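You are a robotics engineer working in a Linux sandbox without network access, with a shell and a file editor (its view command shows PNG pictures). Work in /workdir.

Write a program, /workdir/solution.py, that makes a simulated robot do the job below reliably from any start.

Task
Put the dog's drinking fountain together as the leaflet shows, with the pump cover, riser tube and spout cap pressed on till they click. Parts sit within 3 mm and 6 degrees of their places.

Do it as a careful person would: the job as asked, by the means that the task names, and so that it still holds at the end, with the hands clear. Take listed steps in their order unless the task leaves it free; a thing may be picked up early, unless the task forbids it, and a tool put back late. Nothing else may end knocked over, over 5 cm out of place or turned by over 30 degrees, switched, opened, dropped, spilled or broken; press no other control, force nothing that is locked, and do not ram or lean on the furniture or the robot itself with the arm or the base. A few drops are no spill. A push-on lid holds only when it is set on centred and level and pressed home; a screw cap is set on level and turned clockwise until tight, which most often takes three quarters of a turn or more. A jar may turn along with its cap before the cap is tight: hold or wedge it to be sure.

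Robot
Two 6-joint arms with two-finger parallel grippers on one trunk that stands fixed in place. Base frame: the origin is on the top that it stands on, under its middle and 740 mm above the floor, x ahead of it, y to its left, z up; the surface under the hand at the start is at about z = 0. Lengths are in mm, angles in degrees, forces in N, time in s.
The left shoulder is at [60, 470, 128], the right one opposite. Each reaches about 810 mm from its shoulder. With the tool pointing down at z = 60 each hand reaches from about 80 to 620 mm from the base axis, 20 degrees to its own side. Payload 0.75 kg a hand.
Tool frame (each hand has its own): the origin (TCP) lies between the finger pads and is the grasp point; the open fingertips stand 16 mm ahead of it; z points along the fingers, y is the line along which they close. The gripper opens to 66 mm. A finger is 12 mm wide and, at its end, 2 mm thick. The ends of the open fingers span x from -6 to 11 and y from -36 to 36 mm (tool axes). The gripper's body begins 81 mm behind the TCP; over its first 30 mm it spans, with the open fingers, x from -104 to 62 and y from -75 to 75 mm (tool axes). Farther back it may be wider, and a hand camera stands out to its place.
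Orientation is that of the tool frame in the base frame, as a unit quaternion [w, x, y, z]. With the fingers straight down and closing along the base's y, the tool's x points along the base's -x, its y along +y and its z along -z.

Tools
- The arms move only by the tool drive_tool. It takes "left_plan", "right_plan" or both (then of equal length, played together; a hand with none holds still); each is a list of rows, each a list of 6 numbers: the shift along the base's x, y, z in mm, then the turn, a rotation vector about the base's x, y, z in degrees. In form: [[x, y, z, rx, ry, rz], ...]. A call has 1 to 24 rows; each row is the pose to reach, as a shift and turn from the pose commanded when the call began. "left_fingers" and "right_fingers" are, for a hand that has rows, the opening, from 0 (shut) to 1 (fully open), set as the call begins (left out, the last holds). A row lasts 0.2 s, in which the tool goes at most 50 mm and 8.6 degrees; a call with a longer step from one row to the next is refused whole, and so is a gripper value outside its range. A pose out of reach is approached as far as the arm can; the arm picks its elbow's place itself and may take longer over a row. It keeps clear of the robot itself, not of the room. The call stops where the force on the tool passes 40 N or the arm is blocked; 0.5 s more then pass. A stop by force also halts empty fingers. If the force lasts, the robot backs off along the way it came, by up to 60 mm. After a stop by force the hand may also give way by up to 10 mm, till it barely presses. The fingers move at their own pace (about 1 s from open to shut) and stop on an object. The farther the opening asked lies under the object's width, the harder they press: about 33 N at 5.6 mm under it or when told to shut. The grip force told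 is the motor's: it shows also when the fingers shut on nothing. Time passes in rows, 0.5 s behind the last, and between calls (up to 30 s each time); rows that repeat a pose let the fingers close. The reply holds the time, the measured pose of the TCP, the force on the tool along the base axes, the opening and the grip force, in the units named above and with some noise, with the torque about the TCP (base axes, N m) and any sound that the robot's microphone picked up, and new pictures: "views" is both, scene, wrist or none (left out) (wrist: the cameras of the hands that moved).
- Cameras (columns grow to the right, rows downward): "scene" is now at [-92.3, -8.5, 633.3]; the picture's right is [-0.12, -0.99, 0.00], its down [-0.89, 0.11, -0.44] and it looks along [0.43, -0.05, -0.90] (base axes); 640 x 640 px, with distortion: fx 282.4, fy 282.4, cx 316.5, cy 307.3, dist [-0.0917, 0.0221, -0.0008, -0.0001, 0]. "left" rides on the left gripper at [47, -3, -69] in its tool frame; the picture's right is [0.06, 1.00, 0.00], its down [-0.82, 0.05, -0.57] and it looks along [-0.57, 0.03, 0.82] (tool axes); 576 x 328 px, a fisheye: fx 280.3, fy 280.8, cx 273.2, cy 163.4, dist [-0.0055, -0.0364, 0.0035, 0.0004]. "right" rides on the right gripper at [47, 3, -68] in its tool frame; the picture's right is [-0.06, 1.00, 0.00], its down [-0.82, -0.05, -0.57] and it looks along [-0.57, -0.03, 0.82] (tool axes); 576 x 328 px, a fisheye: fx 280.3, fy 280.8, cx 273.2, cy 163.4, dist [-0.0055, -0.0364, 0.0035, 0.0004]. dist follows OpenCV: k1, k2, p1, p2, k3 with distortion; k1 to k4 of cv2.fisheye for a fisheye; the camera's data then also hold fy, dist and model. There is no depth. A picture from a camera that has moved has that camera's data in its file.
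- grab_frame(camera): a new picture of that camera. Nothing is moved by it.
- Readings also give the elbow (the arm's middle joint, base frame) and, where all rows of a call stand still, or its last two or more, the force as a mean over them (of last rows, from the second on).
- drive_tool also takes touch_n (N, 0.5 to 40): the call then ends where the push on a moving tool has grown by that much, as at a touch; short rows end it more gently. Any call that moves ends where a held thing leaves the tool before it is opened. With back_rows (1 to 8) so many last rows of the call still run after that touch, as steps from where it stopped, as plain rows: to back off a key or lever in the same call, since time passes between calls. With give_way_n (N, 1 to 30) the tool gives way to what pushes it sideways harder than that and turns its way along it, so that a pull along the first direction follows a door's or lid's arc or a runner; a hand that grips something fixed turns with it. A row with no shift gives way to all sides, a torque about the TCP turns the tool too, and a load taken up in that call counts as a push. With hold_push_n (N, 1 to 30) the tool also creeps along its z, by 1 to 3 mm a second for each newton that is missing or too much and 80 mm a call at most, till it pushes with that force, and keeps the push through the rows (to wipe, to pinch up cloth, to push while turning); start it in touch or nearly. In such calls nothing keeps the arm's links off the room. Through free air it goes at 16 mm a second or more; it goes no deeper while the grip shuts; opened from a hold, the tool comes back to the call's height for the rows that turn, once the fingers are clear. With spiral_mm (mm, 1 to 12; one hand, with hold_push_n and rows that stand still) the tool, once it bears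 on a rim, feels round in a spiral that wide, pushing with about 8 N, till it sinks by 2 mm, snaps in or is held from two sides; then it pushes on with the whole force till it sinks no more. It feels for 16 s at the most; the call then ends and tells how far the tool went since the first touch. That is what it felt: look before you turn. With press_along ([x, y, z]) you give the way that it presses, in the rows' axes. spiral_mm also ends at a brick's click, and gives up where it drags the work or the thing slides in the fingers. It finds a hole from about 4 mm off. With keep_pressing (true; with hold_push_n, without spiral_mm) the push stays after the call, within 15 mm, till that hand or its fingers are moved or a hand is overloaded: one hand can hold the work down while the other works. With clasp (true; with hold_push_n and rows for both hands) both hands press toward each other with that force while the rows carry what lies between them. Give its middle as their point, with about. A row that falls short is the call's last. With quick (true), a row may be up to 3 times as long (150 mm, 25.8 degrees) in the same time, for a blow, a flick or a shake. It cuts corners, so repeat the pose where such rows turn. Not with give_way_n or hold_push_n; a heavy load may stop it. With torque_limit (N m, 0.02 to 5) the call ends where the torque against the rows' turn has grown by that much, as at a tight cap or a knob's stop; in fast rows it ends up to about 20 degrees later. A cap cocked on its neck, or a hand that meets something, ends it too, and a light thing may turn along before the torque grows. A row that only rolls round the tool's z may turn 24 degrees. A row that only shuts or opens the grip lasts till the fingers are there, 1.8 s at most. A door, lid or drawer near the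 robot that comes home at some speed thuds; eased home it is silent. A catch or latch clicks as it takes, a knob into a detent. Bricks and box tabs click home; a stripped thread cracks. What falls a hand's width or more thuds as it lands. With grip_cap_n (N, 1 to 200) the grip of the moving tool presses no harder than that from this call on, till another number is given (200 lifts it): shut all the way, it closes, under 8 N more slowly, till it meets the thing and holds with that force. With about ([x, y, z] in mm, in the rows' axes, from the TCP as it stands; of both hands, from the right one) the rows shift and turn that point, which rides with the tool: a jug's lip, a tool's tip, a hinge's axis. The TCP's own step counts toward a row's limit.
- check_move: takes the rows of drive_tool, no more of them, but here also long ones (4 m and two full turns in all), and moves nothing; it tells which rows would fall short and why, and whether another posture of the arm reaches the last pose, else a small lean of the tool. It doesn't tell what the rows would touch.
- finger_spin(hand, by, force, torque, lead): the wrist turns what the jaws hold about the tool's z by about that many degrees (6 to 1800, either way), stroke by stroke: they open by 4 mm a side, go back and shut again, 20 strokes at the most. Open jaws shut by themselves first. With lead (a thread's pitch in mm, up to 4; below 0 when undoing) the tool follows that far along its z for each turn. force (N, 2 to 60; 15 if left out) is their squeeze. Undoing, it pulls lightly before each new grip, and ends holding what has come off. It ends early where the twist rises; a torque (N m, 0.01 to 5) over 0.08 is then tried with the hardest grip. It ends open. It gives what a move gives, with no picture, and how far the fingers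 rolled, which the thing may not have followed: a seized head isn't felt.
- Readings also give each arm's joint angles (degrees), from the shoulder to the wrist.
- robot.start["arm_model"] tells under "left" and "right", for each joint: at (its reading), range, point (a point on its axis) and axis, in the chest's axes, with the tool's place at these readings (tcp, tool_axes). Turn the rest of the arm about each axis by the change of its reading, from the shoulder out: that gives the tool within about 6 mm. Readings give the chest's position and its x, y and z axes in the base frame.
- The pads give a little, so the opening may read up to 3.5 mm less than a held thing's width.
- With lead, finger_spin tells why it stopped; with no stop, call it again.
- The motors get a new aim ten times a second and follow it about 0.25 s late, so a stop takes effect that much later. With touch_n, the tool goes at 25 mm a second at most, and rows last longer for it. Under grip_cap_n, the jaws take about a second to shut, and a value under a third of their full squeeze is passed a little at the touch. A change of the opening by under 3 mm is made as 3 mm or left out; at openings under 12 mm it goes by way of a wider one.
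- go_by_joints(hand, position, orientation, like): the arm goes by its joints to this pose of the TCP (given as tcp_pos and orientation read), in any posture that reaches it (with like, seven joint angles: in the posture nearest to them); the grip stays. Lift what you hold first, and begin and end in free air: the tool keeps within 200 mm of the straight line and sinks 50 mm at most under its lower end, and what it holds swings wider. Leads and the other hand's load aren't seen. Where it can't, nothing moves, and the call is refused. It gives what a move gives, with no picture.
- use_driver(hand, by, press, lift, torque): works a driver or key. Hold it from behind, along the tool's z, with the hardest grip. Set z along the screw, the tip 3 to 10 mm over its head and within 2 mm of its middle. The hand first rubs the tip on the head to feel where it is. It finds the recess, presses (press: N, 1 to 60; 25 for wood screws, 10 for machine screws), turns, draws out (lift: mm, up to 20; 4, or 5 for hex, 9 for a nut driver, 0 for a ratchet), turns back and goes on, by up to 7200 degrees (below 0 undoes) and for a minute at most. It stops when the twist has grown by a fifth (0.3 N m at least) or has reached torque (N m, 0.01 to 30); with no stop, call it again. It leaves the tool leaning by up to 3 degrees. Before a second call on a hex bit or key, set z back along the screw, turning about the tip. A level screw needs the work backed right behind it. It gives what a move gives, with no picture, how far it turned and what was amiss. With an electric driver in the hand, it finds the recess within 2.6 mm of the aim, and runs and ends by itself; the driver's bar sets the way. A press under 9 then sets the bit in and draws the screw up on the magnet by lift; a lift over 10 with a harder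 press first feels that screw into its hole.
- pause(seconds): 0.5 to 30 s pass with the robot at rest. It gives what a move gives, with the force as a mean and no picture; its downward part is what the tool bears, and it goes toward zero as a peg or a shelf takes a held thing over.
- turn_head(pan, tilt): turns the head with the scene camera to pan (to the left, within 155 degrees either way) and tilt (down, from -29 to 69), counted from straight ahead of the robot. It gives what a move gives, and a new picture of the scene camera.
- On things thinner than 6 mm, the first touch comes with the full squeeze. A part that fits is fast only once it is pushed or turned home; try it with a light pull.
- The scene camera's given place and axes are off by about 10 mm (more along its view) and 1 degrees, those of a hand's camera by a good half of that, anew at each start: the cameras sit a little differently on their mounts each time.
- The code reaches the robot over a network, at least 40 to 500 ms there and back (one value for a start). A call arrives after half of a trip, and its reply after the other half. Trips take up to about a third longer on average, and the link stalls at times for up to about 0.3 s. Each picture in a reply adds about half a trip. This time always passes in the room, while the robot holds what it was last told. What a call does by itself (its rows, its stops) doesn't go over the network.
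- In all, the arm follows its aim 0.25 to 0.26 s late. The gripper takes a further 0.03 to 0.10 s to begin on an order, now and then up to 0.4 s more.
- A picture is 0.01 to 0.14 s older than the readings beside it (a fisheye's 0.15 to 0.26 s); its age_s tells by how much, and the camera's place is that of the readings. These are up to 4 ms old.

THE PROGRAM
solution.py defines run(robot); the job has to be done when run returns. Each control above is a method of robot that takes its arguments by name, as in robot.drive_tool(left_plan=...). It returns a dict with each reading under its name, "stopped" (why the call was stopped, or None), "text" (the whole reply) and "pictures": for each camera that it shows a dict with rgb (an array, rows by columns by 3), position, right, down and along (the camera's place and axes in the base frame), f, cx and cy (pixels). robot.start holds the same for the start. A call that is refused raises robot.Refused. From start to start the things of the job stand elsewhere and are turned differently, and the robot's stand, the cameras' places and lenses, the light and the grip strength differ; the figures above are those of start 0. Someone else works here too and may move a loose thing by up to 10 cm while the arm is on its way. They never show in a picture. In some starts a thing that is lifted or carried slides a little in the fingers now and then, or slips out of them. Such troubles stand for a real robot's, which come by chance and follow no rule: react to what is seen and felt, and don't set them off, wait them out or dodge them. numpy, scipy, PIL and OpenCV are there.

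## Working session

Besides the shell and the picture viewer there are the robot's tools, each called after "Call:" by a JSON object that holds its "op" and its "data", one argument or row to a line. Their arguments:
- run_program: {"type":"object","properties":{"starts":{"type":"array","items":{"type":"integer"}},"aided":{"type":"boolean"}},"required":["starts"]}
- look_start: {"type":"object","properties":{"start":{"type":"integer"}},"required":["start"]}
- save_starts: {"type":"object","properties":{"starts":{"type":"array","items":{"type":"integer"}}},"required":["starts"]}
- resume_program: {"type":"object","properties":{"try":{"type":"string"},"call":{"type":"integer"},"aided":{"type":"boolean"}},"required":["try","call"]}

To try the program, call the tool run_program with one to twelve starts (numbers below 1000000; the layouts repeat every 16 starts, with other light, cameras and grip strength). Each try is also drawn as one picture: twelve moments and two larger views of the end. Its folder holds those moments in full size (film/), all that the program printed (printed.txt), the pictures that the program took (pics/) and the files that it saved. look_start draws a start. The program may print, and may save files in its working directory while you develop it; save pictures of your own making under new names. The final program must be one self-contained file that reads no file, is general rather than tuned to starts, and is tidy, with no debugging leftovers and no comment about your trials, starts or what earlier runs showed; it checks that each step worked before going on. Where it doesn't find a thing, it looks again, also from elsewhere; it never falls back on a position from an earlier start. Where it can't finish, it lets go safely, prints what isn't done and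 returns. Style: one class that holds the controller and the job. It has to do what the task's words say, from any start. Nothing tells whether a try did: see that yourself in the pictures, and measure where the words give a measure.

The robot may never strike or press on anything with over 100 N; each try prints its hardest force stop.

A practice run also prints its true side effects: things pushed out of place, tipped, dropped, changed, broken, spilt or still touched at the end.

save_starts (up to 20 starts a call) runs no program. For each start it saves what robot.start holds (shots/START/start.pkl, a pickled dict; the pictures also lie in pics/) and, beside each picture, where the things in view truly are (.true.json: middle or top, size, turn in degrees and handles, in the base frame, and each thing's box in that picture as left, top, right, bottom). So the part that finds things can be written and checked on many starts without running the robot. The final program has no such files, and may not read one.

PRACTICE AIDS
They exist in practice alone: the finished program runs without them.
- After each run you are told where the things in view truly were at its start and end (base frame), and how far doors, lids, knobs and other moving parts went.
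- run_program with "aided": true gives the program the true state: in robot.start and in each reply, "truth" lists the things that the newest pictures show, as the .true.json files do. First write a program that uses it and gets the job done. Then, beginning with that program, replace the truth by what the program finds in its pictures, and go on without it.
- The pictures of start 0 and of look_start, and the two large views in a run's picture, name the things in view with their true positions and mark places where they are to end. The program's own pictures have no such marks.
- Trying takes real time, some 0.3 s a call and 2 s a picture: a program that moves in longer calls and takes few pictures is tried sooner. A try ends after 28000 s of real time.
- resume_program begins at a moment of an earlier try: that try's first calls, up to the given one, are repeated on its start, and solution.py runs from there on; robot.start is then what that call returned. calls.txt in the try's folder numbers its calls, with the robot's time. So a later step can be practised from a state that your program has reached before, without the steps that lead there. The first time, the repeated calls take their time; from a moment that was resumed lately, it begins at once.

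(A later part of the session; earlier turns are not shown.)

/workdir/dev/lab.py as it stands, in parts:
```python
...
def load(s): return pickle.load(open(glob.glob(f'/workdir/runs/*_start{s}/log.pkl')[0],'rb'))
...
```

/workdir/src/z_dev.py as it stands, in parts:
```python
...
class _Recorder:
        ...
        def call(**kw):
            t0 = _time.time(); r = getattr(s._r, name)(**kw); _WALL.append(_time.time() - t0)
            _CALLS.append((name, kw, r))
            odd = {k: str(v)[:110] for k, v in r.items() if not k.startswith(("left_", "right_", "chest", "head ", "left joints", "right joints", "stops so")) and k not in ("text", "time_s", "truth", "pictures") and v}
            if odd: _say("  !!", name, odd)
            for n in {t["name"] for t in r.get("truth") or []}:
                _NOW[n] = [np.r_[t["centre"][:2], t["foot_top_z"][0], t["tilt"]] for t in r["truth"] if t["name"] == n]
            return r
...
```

View /workdir/runs/015_start45/film.png

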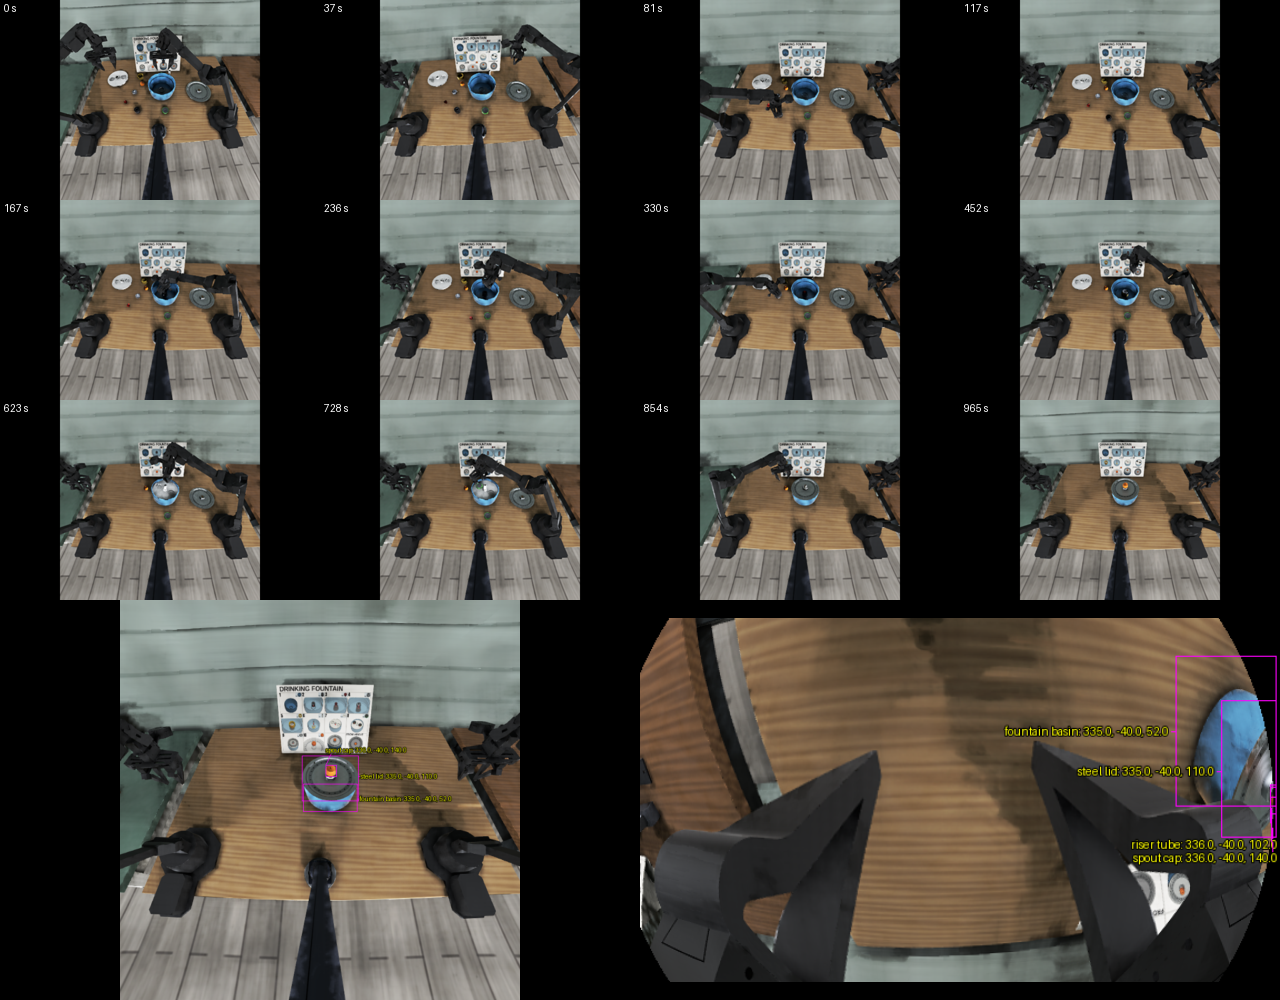

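```bash
cd /workdir; for s in 37 43; do echo "=== $s"; grep -v -E "press|state|rests" runs/015_start$s/mylog.txt | cut -c1-200; done
```

```text
=== 37
[30] plan pump right tilts 0.0 0.0 yaws 15 60 roll 0.0 cost 0.98 
[31] route gap 23.65 corners 3 [array([ 243.2, -470.2,  220.2]), array([153.7, -96.5, 140. ]), array([102.9, -64.6, 140. ])]
[41] grip [1.2 1.5 0.1] 39.0
[43] route gap 24.3 corners 3 [array([104.5, -66.3, 183.2]), array([155.1, -98.5, 183.2]), array([285.5, -90.6, 183.2])]
[55] aimed [-0.8 -0.9  9.1] true [0.  0.  8.3 0. ] Fz 3.7 true-est [ 0.6  0.8 -0.5]
[57] down [-1.  -0.3  0.6] true [-1.   0.   0.3  0. ] Fz 11.3
[61] placed pump [-0.8 -0.1 -0.3] lean 0.52 sup 0.6 col 0.9 true [-1.   0.   0.3  0. ]
[61] plan impeller right tilts 0.0 0.0 yaws 75 60 roll 0.0 cost 0.01 
[75] grip [ 0.2  0.3 -1. ] 22.4
[89] aimed [ 0.2 -0.4 21.2] true [ 1.   0.  20.3  0. ] Fz 3.5 true-est [ 0.7  0.6 -0.6]
[96] down [0.4 0.9 2.8] true [1.  1.  2.3 0. ] Fz 16.4
[100] placed impeller [1.2 3.8 2.9] lean 11.5 sup 0.69 col 0.94 true [1.  1.  0.3 0. ]
[113] tips [-0.  -0.3  0.9] 13.9
[116] placed impeller [0.9 1.5 5.3] lean 7.18 sup 0.75 col 0.9 true [1.  1.  0.3 0. ]
[116] plan pump cover left tilts 0.0 0.0 yaws 305 280 roll 0.0 cost 0.0 relay [136.  80.   0.] lean 0
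[131] grip [-1.6  1.  -1.5] 38.6
[149] plan pump cover right tilts 0.0 0.0 yaws 80 60 roll 0.0 cost 0.0 
[171] grip [ 2.  -0.5 -1.2] 38.8
[189] aimed [-0.8  0.3  5. ] true [0.  1.  4.3 0. ] Fz 3.8 true-est [ 0.7  0.9 -0.5]
[193] down [-0.3 -0.2  1.7] true [0.  1.  1.3 0. ] Fz 12.4
[199]   !! drive_tool {'heard': 'snap'}
[204] placed pump cover [-1.  -1.2  1.5] lean 0.4 sup 0.84 col 0.9 true [0.  0.  0.3 0. ]
[204] plan foam sleeve right tilts 10.0 10.0 yaws 60 60 roll 0.0 cost 10.79 
[216]   !! drive_tool {'stopped': 'stopped in row 2 (right hand): the held thing left the tool; the commanded pose is now the measured one', 'stopped in row 2 (right hand)': 'the held thing left the t
[216] grip [-0.7 -0.8 -1.6] 54.3
[229] aimed [ 0.3  0.5 52.7] true [ 0.  0. 53.  1.] Fz 4.4 true-est [-0.  -0.2 -0. ]
[234] down [-0.2  0.7 34.2] true [-1.  0. 35.  5.] Fz 6.0
[238] placed foam sleeve [-0.5 -1.1  0.5] lean 0.53 sup 0.87 col 0.79 true [0. 0. 0. 0.]
[238] plan riser tube right tilts 0.0 0.0 yaws 25 60 roll 0.0 cost 0.0 
[255] grip [ 0.3 -1.1 -0.4] 16.7
[265] aimed [ 0.6 -0.6 14. ] true [ 1.  1. 13.  1.] Fz 3.2 true-est [ 0.5  1.5 -0.7]
[271] down [0.6 0.9 1.1] true [1. 2. 1. 2.] Fz 15.5
[274]   !! drive_tool {'heard': 'snap'}
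[279] placed riser tube [-0.9 -1.2  3.6] lean 0.63 sup 0.9 col 0.67 true [0. 0. 0. 0.]
[279] plan filter tray left tilts 20.0 20.0 yaws 340 290 roll 0.0 cost 3.33 
[296] grip [-0.8  0.2 -0.1] 31.2
[306] aimed [-0.2  0.5 66.8] true [ 0.  1. 65.  1.] Fz 3.4 true-est [ 0.   0.5 -1.5]
[322] down [0.7 0.4 0.1] true [1. 1. 0. 0.] Fz -1.7
[326] placed filter tray [-1.1  0.6  0.2] lean 0.09 sup 0.89 col 0.5 true [-1.  0.  0.  0.]
[334] pocket 169.0 355.42 352.1 0.51
[334] plan carbon filter right tilts 0.0 0.0 yaws 15 350 roll 0.0 cost 1.45 
[347] grip [ 0.2  0.4 -0.9] 50.4
[358] aimed [0.  0.5 9.9] true [0.1 1.3 8.  2. ] Fz 3.9 true-est [ 0.2  0.7 -1.4]
[361] down [-0.1 -0.1  3. ] true [0.1 0.3 2.  2. ] Fz 15.7
[365] placed carbon filter [-0.9  0.6  1.2] lean 0.29 sup 0.89 col 0.5 true [ 0.1  0.2 -0.   0. ]
[368] pocket 348.75 333.11 44.97 1.15
[368] plan carbon filter right tilts 0.0 0.0 yaws 35 350 roll 0.0 cost 1.24 
[380] grip [ 0.4 -0.4 -0.2] 50.4
[390] aimed [ 0.1 -0.1 11.7] true [ 0.1  0.4 11.   0. ] Fz 3.6 true-est [ 0.2  0.2 -1.1]
[393] down [-0.1 -0.7  2.7] true [ 0.1 -0.6  2.   1. ] Fz 16.2
[397] placed carbon filter [-0.3 -0.6  1.1] lean 0.3 sup 0.85 col 0.46 true [ 0.  -0.5 -0.   0. ]
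[397] plan steel lid right tilts 0.0 0.0 yaws 345 15 roll 0.0 cost 0.4 
[412] grip [-1.2 -0.2 -1.1] 41.0
[424] aimed [-0.1 -0.  41.5] true [ 1.   0.  39.7  0. ] Fz 0.4 true-est [ 1.2 -0.  -2.4]
[436] down [ 0.2 -0.5  0.8] true [ 1.   0.  -0.3  0. ] Fz 9.3
[440] placed steel lid [ 0.2 -0.4  1.3] lean 0.47 sup 0.87 col 1.0 true [ 1.   0.  -0.3  0. ]
[440] plan spout cap left tilts 0.0 0.0 yaws 270 270 roll 0.0 cost 0.02 relay [136.  64.   0.] lean 0
[457] grip [-0.5 -0.  -0.8] 36.9
[473] plan spout cap right tilts 0.0 0.0 yaws 80 60 roll 0.0 cost 0.0 
[492] grip [-0.   0.4 -1.2] 36.9
[503] aimed [ 0.3 -0.4 14.8] true [ 1.  0. 15.  0.] Fz 2.7 true-est [ 0.5 -0.2 -0. ]
[509] down [0.3 0.6 0.8] true [1. 0. 1. 1.] Fz 13.3
[512]   !! drive_tool {'heard': 'snap'}
[517] placed spout cap [-0.6 -0.9  1.8] lean 1.11 sup 0.79 col 0.89 true [0. 0. 0. 0.]
[520] cpu 36.03 time 774.2
=== 43
[30] plan pump left tilts 0.0 0.0 yaws 305 295 roll 0.0 cost 0.0 
[43] grip [-1.   0.5 -1.7] 39.0
[57] aimed [-0.1  0.3 12. ] true [ 0.   0.  11.3  0. ] Fz 0.6 true-est [ 0.2 -0.2 -0.5]
[61] down [-0.4 -0.1  0.7] true [0.  0.  0.3 1. ] Fz 6.8
[65] placed pump [-1.   0.1  0.5] lean 0.74 sup 0.75 col 0.81 true [0.  0.  0.3 0. ]
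[65] plan impeller left tilts 0.0 0.0 yaws 275 295 roll 0.0 cost 0.0 
[79] grip [-0.2 -0.2  0.9] 22.4
[97] aimed [ 0.5  0.8 16.8] true [ 1.   1.  16.3  1. ] Fz 1.4 true-est [ 0.4  0.2 -0. ]
[101] down [-0.8  0.   0.5] true [0.  0.  0.3 0. ] Fz 6.2
[105] placed impeller [-0.7 -1.8  5.5] lean 7.49 sup 0.81 col 0.96 true [0.  0.  0.3 0. ]
[119] tips [-0.5 -0.6  0.9] 8.4
[122] placed impeller [-0.3 -0.2  7. ] lean 6.06 sup 0.71 col 0.94 true [0.  0.  0.3 0. ]
[122] plan pump cover right tilts -10.0 -10.0 yaws 275 65 roll 0.0 cost 9.96 
[127] route gap 24.12 corners 3 [array([ 247.9, -468. ,  230. ]), array([ 127.6, -402. ,  238.3]), array([464.1, -25.6,  66.1])]
[142] grip [ 1.5  0.7 -1.9] 38.7
[144] route gap 25.4 corners 3 [array([465.1, -25.2,  76.7]), array([ 392.1, -202.4,  257.2]), array([274.8, -14. , 175.2])]
[163] aimed [-1.  -1.2  1.8] true [0.  0.  1.3 0. ] Fz -1.3 true-est [ 0.6  0.7 -0.5]
[167] down [-0.5  0.1  1.6] true [0.  0.  1.3 0. ] Fz 11.5
[170]   !! drive_tool {'heard': 'snap'}
[175] placed pump cover [-0.5 -0.6  1.3] lean 0.14 sup 0.76 col 1.0 true [0.  0.  0.3 0. ]
[175] plan foam sleeve left tilts 0.0 0.0 yaws 260 295 roll 0.0 cost 0.63 
[194]   !! drive_tool {'stopped': 'stopped in row 2 (left hand): the held thing left the tool; the commanded pose is now the measured one', 'stopped in row 2 (left hand)': 'the held thing left the too
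[194] grip [ 0.6 -0.2 -1.9] 54.7
[196] route gap 32.63 corners 3 [array([473.5,  59.1,  49.7]), array([288.4, 176.8, 169. ]), array([273.7, -21.9, 182.2])]
[212] aimed [-0.1  1.  47.8] true [ 0.  1. 46.  2.] Fz 0.2 true-est [-0.1  0.4 -0.5]
[216] down [-0.6  0.4 33.6] true [-1.  1. 34.  4.] Fz 5.3
[220] placed foam sleeve [-0.3  1.1  0.8] lean 0.47 sup 0.88 col 0.88 true [0. 1. 0. 0.]
[220] plan riser tube right tilts 0.0 0.0 yaws 75 65 roll 0.0 cost 0.19 
[240] grip [ 0.3 -1.6 -1.8] 17.0
[242] load sup 0.91 chi 6.91  [-0.1 -0.6  0.5] [-0.1  0.2]
[246] load sup 0.84 chi 6.07  [-0.2 -0.6  0.4] [-0.   0.2]
[252] aimed [-0.4 -1.4 13.4] true [ 0. -1. 13.  1.] Fz 1.2 true-est [ 0.2  0.8 -0.5]
[262] down [-0.   0.3  1.8] true [0. 1. 1. 1.] Fz 8.3
[266]   !! drive_tool {'heard': 'snap'}
[271] placed riser tube [-0.8 -0.5  2.9] lean 0.33 sup 0.93 col 0.72 true [0. 0. 0. 0.]
[271] plan filter tray left tilts 0.0 0.0 yaws 350 295 roll 0.0 cost 0.0 
[287] grip [ 1.3 -1.4 -1.4] 31.0
[301] aimed [-0.2  0.5 62.5] true [ 0.  0. 61.  0.] Fz 4.6 true-est [ 0.2 -0.3 -1.4]
[323] down [ 0.5 -0.3  0.9] true [ 1. -1.  0.  0.] Fz 11.1
[327] placed filter tray [-0.7 -0.2 -0.7] lean 0.99 sup 0.86 col 0.73 true [0. 0. 0. 0.]
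[331] pocket 337.5 360.0 238.35 0.04
[331] plan carbon filter right tilts 0.0 0.0 yaws 65 340 roll 0.0 cost 1.81 
[346] grip [-0.4 -0.9 -0.4] 49.9
[359] aimed [-0.4  0.1  9.6] true [-0.7  0.2  9.   0. ] Fz 1.2 true-est [ 0.2  0.1 -0.6]
[364] down [0.1 0.3 2.7] true [0.3 0.2 2.  1. ] Fz 8.4
[368] placed carbon filter [-0.   0.4  0.3] lean 0.53 sup 0.89 col 0.5 true [ 0.   0.5 -0.   0. ]
[373] pocket 158.25 300.0 4.4 0.09
[373] plan carbon filter right tilts 0.0 0.0 yaws 45 340 roll 0.0 cost 2.74 
[386] grip [ 0.6  0.6 -1.4] 49.9
[399] aimed [ 0.4 -0.2 10.7] true [ 0.8  0.1 10.   0. ] Fz 3.0 true-est [ 0.4  0.4 -0.7]
[403] down [0.5 0.  3.4] true [0.8 0.1 3.  0. ] Fz 15.2
[407] placed carbon filter [-0.1  0.3  0.6] lean 1.11 sup 0.94 col 0.5 true [-0.1  0.2 -0.   0. ]
[407] plan steel lid right tilts 0.0 0.0 yaws 355 5 roll 0.0 cost 0.73 
[422] grip [-1.1  0.   0.5] 41.0
[437] aimed [ 0.7 -0.6 39.8] true [ 2.   0.  37.7  0. ] Fz 0.7 true-est [ 0.8  0.2 -2.3]
[445] down [ 0.4 -0.6  0.6] true [ 1.  -1.  -0.3  0. ] Fz 3.7
[449] placed steel lid [-0.2 -0.7  0.7] lean 0.35 sup 0.8 col 1.0 true [ 1.  -1.  -0.3  0. ]
[449] plan spout cap left tilts 0.0 0.0 yaws 315 295 roll 0.0 cost 0.0 
[464] grip [-0.5 -0.9 -1.5] 36.8
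[475] aimed [-0.4  0.4 14.3] true [ 0.  1. 14.  0.] Fz 4.6 true-est [ 0.3  0.2 -0.7]
[483] down [-0.5  0.1  1.9] true [0. 0. 1. 1.] Fz 8.9
[487]   !! drive_tool {'heard': 'snap'}
[492] placed spout cap [-0.3  0.7  1.3] lean 0.16 sup 0.75 col 1.0 true [0. 0. 0. 0.]
[495] cpu 32.43 time 747.5
```

```bash
cd /workdir; cat dev/st.py | head -60; cat dev/moves.py; ls runs/015_start45
```

```text
"""Helpers: load a run's log and states with the current solution's code."""
import sys, os, pickle, glob, numpy as np
os.chdir('/tmp'); sys.path.insert(0, '/workdir'); sys.path.insert(0, '/workdir/dev')
import solution as S
from solution import *
def log(run): return pickle.load(open(f'/workdir/runs/{run}/log.pkl', 'rb'))
def state(run, n):
    job = FountainJob.__new__(FountainJob); job.__dict__.update(S._U(open(f'/workdir/runs/{run}/state_{n}.pkl', 'rb')).load()); job.note = lambda *a: None
    return job
def states(run): return sorted(int(f.split('_')[-1][:-4]) for f in glob.glob(f'/workdir/runs/{run}/state_*.pkl'))
def at(job, L, n):
    job.readings = dict(L[0])
    for c in L[1][:n]: job.readings.update(c[2])
    return L[1][n - 1][2]
def true(L, n, name):
    for c in L[1][:n][::-1]:
        t = [np.r_[t['centre'][:2], t['foot_top_z'][0], t['tilt'], t['yaw']] for t in c[2].get('truth') or [] if name in t['name']]
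        if t: return t
"""When did things truly move, by the truth lists of an aided run."""
import pickle, sys, numpy as np
np.set_printoptions(suppress=True, precision=1, linewidth=220)
def moves(run, names=None, lo=0, hi=10**6, thr=2.5):
    start, calls = pickle.load(open(f"/workdir/runs/{run}/log.pkl", "rb"))
    last = {}
    for i, r in enumerate([start] + [c[2] for c in calls]):
        for n in {t["name"] for t in r.get("truth") or []}:
            now = [np.r_[t["centre"][:2], t["foot_top_z"][0], t["tilt"], t["yaw"]] for t in r["truth"] if t["name"] == n]
            for p in now:
                if n in last and (names is None or any(k in n for k in names)) and lo <= i <= hi:
                    q = min(last[n][1], key=lambda q: np.linalg.norm(q[:3] - p[:3]))
                    if np.linalg.norm(q[:3] - p[:3]) > thr or abs((p[4] - q[4] + 180) % 360 - 180) > 3: print(i, f"(last seen {last[n][0]})", r.get("time_s"), n, q, "->", p)
            if len(now) >= len(last.get(n, (0, []))[1]): last[n] = (i, now)
if __name__ == "__main__":
    moves(sys.argv[1], sys.argv[2].split(",") if len(sys.argv) > 2 else None, *map(int, sys.argv[3:5]))
calls.txt
film
film.png
log.pkl
mylog.txt
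pics
printed.txt
solution.py
state_100.pkl
state_193.pkl
state_239.pkl
state_280.pkl
state_30.pkl
state_326.pkl
state_411.pkl
state_490.pkl
state_532.pkl
state_573.pkl
steps.pkl
wall.pkl
```

```bash
cd /workdir; cat > dev/held.py <<'EOF'
"""True foot height of a part against the read TCP height, call by call."""
import pickle, sys, numpy as np
np.set_printoptions(suppress=True, precision=1, linewidth=220)
run, name, hand, lo, hi = sys.argv[1], sys.argv[2], sys.argv[3], int(sys.argv[4]), int(sys.argv[5])
start, calls = pickle.load(open(f"/workdir/runs/{run}/log.pkl", "rb"))
for i, c in enumerate(calls, 1):
    if lo <= i <= hi:
        r = c[2]; tcp = np.array(r[hand + "_tcp_pos"])
        t = [np.r_[t["centre"][:2], t["foot_top_z"][0], t["tilt"]] for t in r.get("truth") or [] if name in t["name"]]
        t = min(t, key=lambda t: np.linalg.norm(t[:3] - tcp)) if t else None
        print(i, r["time_s"], "tcp", tcp, "open", r[hand + "_opening"], r[hand + "_grip_force"], "true", t, "rel", None if t is None else t[:3] - tcp, r.get("heard"), (r.get("stopped") or "")[:70])
EOF
python3 dev/held.py 015_start45 "fountain pump" left 38 55; echo; python3 dev/held.py 015_start45 "tray" left 339 346;  echo; python3 dev/held.py 015_start45 "carbon" right 432 446
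```

```text
38 85.9 tcp [165.9 154.5  46.6] open 66.0 0.1 true [159. 151.   0.   0.] rel [ -6.9  -3.5 -46.6] None 
39 87.1 tcp [165.1 154.9  39.2] open 66.0 0.0 true [159. 151.   0.   0.] rel [ -6.1  -3.9 -39.2] None 
40 89.2 tcp [165.  155.2  38. ] open 38.8 32.8 true [158. 151.   0.   0.] rel [ -7.   -4.2 -38. ] None 
41 91.4 tcp [164.6 155.6  58.6] open 31.0 33.1 true [158. 153.   3.   0.] rel [ -6.6  -2.6 -55.6] None 
42 92.4 tcp [164.6 155.4  58.8] open 31.0 32.9 true [158. 153.   3.   0.] rel [ -6.6  -2.4 -55.8] None 
43 94.7 tcp [165.4 153.1 177.2] open 31.0 33.2 true [158. 151. 122.   0.] rel [ -7.4  -2.1 -55.2] None 
44 96.7 tcp [139.3  81.  173. ] open 31.0 33.3 true [133.  80. 118.   0.] rel [ -6.3  -1.  -55. ] None 
45 98.6 tcp [137.2  84.4  74.5] open 31.0 33.3 true [130.  82.  19.   1.] rel [ -7.2  -2.4 -55.5] None 
46 99.5 tcp [137.2  84.5  74.3] open 31.0 32.9 true [130.  82.  19.   1.] rel [ -7.2  -2.5 -55.3] None 
47 100.6 tcp [136.6  85.3  65.8] open 31.0 32.7 true [130.  83.  11.   0.] rel [ -6.6  -2.3 -54.8] None 
48 101.5 tcp [137.1  84.   61.3] open 31.0 33.2 true [130.  82.   6.   0.] rel [ -7.1  -2.  -55.3] None 
49 102.5 tcp [136.9  83.5  56.4] open 31.0 33.0 true [130.  81.   1.   0.] rel [ -6.9  -2.5 -55.4] None 
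50 103.4 tcp [137.1  83.5  55.1] open 31.0 32.5 true [130.  81.   0.   0.] rel [ -7.1  -2.5 -55.1] None 
51 104.3 tcp [137.2  83.3  55. ] open 31.0 33.1 true [130.  80.   0.   0.] rel [ -7.2  -3.3 -55. ] None 
52 105.4 tcp [137.1  83.3  55. ] open 31.0 33.7 true [130.  81.   0.   0.] rel [ -7.1  -2.3 -55. ] None 
53 107.1 tcp [136.8  84.5  53.8] open 54.0 0.1 true [130.  81.   0.   0.] rel [ -6.8  -3.5 -53.8] None 
54 108.8 tcp [136.3  85.7  90.3] open 54.0 0.2 true [130.  81.   0.   0.] rel [ -6.3  -4.7 -90.3] None 
55 109.8 tcp [136.3  85.5  90.7] open 54.0 0.0 true [130.  81.   0.   0.] rel [ -6.3  -4.5 -90.7] None 

339 502.7 tcp [496.7 363.5  31.3] open 55.6 0.1 true [497. 364.   0.   0.] rel [  0.3   0.5 -31.3] None 
340 503.6 tcp [496.7 363.6  29.5] open 55.6 0.1 true [497. 364.   0.   0.] rel [  0.3   0.4 -29.5] None 
341 505.5 tcp [496.5 364.1  29. ] open 31.1 33.2 true [497. 364.   0.   0.] rel [  0.5  -0.1 -29. ] None 
342 507.5 tcp [494.8 364.   51.7] open 0.0 25.0 true [494. 365.   0.   0.] rel [ -0.8   1.  -51.7] None stopped in row 5 (left hand): the held thing left the tool; the comman
343 508.7 tcp [494.8 364.   51.7] open 0.0 26.1 true [494. 365.   0.   0.] rel [ -0.8   1.  -51.7] None 
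344 511.6 tcp [498.1 363.9 195.5] open 0.0 26.3 true [494. 365.   0.   0.] rel [  -4.1    1.1 -195.5] None 
345 513.4 tcp [498.5 364.2 197.6] open 0.0 25.7 true [494. 365.   0.   0.] rel [  -4.5    0.8 -197.6] None 
346 516.3 tcp [244.1 472.9 228.7] open 0.0 25.9 true [494. 365.   0.   0.] rel [ 249.9 -107.9 -228.7] None 

432 641.3 tcp [501.6 -53.5  21. ] open 65.6 0.0 true [503. -52.   0.   0.] rel [  1.4   1.5 -21. ] None 
433 643.4 tcp [501.3 -52.9  20.4] open 49.9 32.4 true [503. -52.   0.   0.] rel [  1.7   0.9 -20.4] None 
434 645.1 tcp [501.7 -52.8  41.1] open 49.9 32.8 true [503. -52.  21.   0.] rel [  1.3   0.8 -20.1] None 
435 646.1 tcp [501.7 -52.6  42. ] open 49.9 32.9 true [503. -52.  21.   0.] rel [  1.3   0.6 -21. ] None 
436 647.6 tcp [504.2 -51.8  82.7] open 49.8 33.2 true [505. -51.  57.   1.] rel [  0.8   0.8 -25.7] None 
437 651.9 tcp [ 512.7 -408.   173.7] open 49.8 33.2 true [ 512. -409.  144.    3.] rel [ -0.7  -1.  -29.7] None 
438 653.3 tcp [ 501.3 -426.8  173.3] open 49.8 32.9 true [ 501. -428.  144.    2.] rel [ -0.3  -1.2 -29.3] None 
439 655.4 tcp [ 498.  -428.    46.4] open 49.8 32.6 true [ 498. -430.   19.    0.] rel [  0.   -2.  -27.4] None 
440 656.3 tcp [ 497.6 -428.1   46. ] open 49.8 32.9 true [ 497. -430.   18.    0.] rel [ -0.6  -1.9 -28. ] None 
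441 657.4 tcp [ 498.9 -428.    40.9] open 49.8 32.8 true [ 498. -430.   13.    0.] rel [ -0.9  -2.  -27.9] None 
442 658.3 tcp [ 500.2 -427.9   35.9] open 49.8 33.2 true [ 500. -430.    8.    0.] rel [ -0.2  -2.1 -27.9] None 
443 659.3 tcp [ 500.9 -427.9   32.2] open 49.8 32.4 true [ 501. -430.    5.    0.] rel [  0.1  -2.1 -27.2] None 
444 660.2 tcp [ 500.6 -427.8   28.2] open 49.8 32.8 true [ 501. -430.    1.    0.] rel [  0.4  -2.2 -27.2] None 
445 661.2 tcp [ 500.9 -427.4   27.2] open 49.8 33.2 true [ 501. -430.    0.    0.] rel [  0.1  -2.6 -27.2] None 
446 662.3 tcp [ 501.  -427.6   27.1] open 49.8 32.5 true [ 501. -430.    0.    0.] rel [  0.   -2.4 -27.1] None 
```

```bash
cd /workdir; cat > /tmp/v.py <<'EOF'
import pickle, numpy as np, cv2
ims=[]
for run,ns in (("015_start48",(265,276,277,306)),("015_start43",(230,242,246,271))):
    start,calls=pickle.load(open(f"/workdir/runs/{run}/log.pkl","rb"))
    for n in range(ns[0]-12,ns[-1]+1):
        r=calls[n-1][2]
        if r.get("pictures"):
            for k,p in r["pictures"].items():
                if k!="scene": ims.append((n,p["rgb"]))
print([n for n,_ in ims])
tiles=[cv2.resize(im[20:300,150:430],None,fx=1.3,fy=1.3,interpolation=cv2.INTER_CUBIC) for n,im in ims[:12]]
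while len(tiles)%4: tiles.append(np.zeros_like(tiles[0]))
out=np.vstack([np.hstack(tiles[i:i+4]) for i in range(0,len(tiles),4)])
cv2.imwrite("/tmp/riser.png",out[...,::-1])
EOF
python3 /tmp/v.py
```

```text
[255, 263, 271, 277, 281, 306, 220, 228, 236, 242, 246, 271]
```

View /tmp/riser.png

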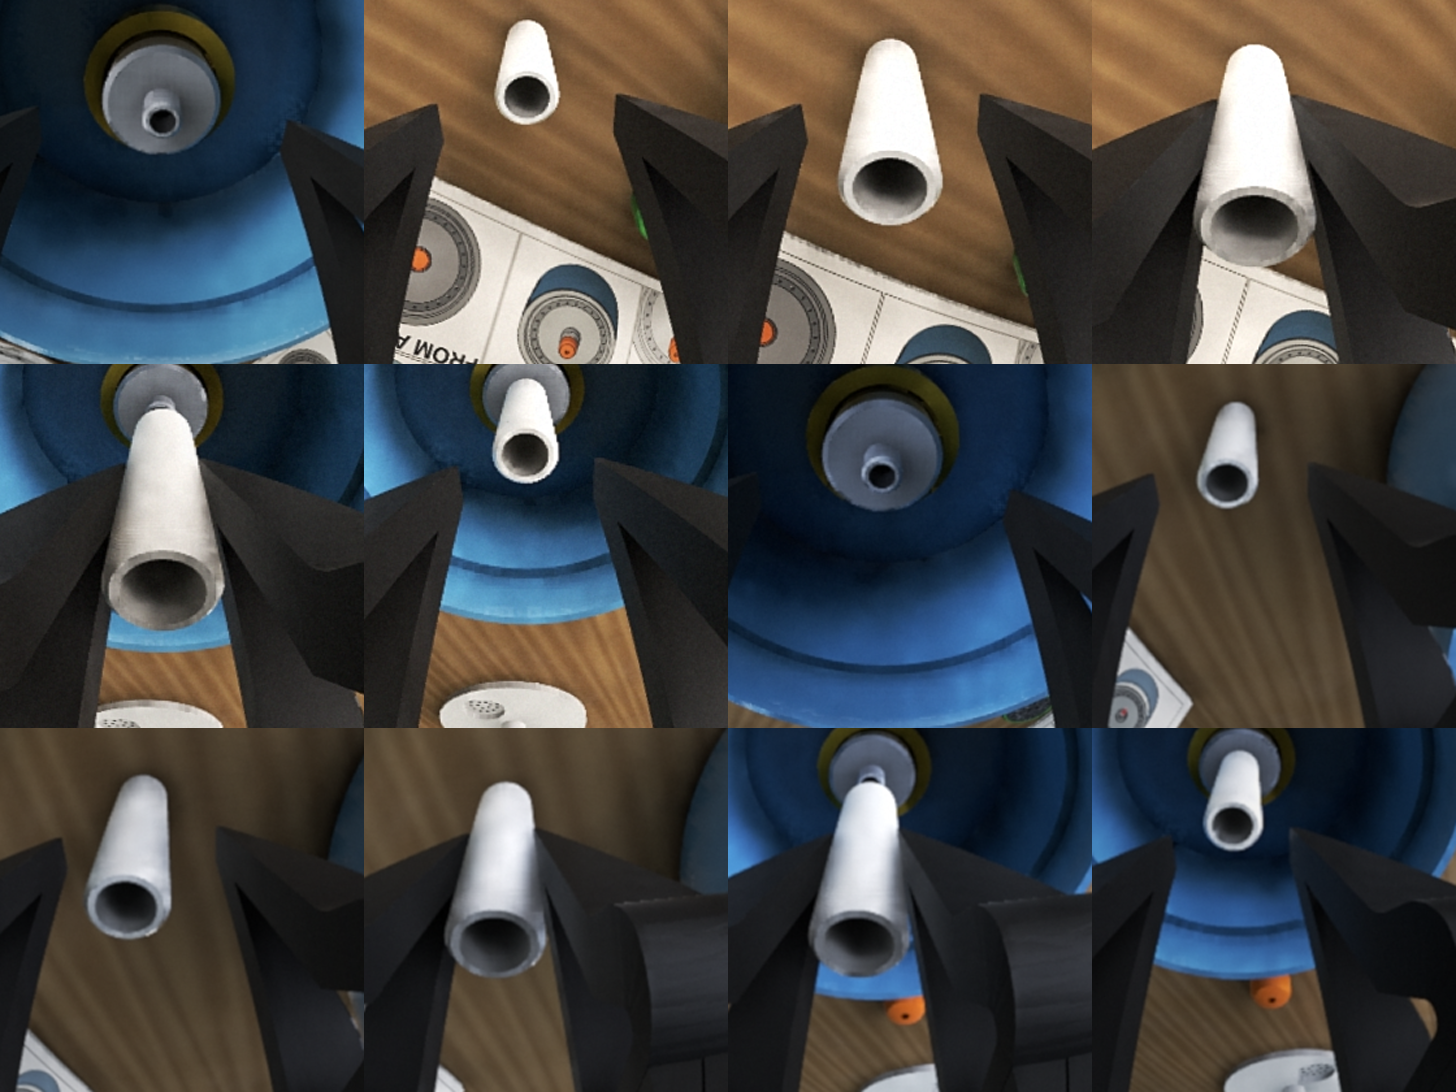

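```bash
cd /workdir; cat dev/play.py; cat dev/ed.py; ls dev; wc -l dev/fake*.py
```

```text
"""play.py LAYOUT SEED [trouble ...]: run solution.py in the offline world.
troubles: move:part:dist[:pitch[:height]]  slip:part:phase:pitch  slide:part:mm:deg  basin:part:dist  hard:part:N"""
import sys, os, time; os.environ['OMP_NUM_THREADS'] = os.environ['OPENBLAS_NUM_THREADS'] = '1'; sys.path.insert(0, '/workdir/dev')
tag = '_'.join(sys.argv[1:]).replace(':', '-'); d = f'/tmp/play/{tag}'; os.makedirs(d, exist_ok=True); os.chdir(d); open('mylog.txt', 'w')
from world import *
cv2.setNumThreads(1)
S = load_solution(os.environ.get('SOL', '/workdir/solution.py')); todo = [t.split(':') for t in sys.argv[3:]]; P = lambda n: getattr(S, n.upper())
def trouble(w, h):
    a = w.arm[h]; T = w.tool(h); b = w.get(S.BASIN)[0]
    for t in list(todo):
        k, part, v = t[0], P(t[1]), t[2:]; mine = [u for u in w.get(part) if not u.engaged]; held = a.held is not None and a.held.part is part
        if k == 'hard': todo.remove(t); w.get(part)[0].need = float(v[0])
        if k == 'move' and w.n > 30 and not a.held and a.op < 66.5 and mine and w.seat(mine[0])[1] is not None:
            u = min(mine, key=lambda u: S.aside(u.pos - T[0]))
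            if S.aside(u.pos - T[0]) < 40 and T[0][2] < (float(v[2]) if len(v) > 2 else 130): todo.remove(t); w.shove(u, float(v[0]), int(v[1]) if len(v) > 1 else None)
        if k == 'basin' and held and a.held.pos[2] > 100: todo.remove(t); w.shove(b, float(v[0]))
        if k == 'slide' and held and a.held.pos[2] > 90:
            todo.remove(t); pad = np.array([2.5, 0, 8]); R = S.spin(1, float(v[1])); a.rel = (pad + R @ (a.rel[0] - pad) + [0, 0, float(v[0])], R @ a.rel[1]); w.say(f'SLIDE {part.name}')
        if k == 'slip' and held:
            off = S.aside(a.held.pos - b.pos)
            if {'lift': a.held.pos[2] > 15, 'high': a.held.pos[2] > 100, 'in': off < 55 + 5 * (part is S.FILTER) and a.held.pos[2] > 100, 'seat': off < 3 and not a.held.engaged}[v[0]]:
                todo.remove(t); w.slip(h, int(v[1]) if len(v) > 1 else None, 10 * (v[0] != 'seat'))
w = World(S, int(sys.argv[1]), int(sys.argv[2]), trouble); t0 = time.time()
import io, contextlib; out = io.StringIO()
with contextlib.redirect_stdout(out):
    try: S.run(w)
    except SystemExit as e: print(e)
print(f'{tag}: calls {w.n} wall {time.time() - t0:.0f} unfitted {w.verdict()} unused {todo}'); print('  ' + ' | '.join(w.events)[:900]); print('  ' + out.getvalue().strip().replace('\n', ' | ')[-700:])
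def sub(f,a,b):
    f='/workdir/src/'+f; s=open(f).read(); assert s.count(a)==1,(f,s.count(a),a); open(f,'w').write(s.replace(a,b))
def between(f,a,b,new):
    f='/workdir/src/'+f; s=open(f).read(); i=s.index(a); j=s.index(b,i+1) if b else len(s); open(f,'w').write(s[:i]+new+s[j:])
an1.py
an2.py
an3.py
an4.py
an5.py
an6.py
base.py
build.sh
cmdlog.py
crop.py
e1.py
e2.py
e3.py
e4.py
e5.py
e6.py
ed.py
fake.py
fitfing.py
fitlid.py
fitprof.py
held.py
kin.py
lab.py
mont.py
moves.py
play.py
prof0.py
refine.py
replay.py
sh.py
st.py
t1.py
t11.py
t12.py
t13.py
t14.py
t2.py
t3.py
t4.py
t5.py
t6.py
t7.py
t8.py
t9.py
vis.py
world.py
23 dev/fake.py
```

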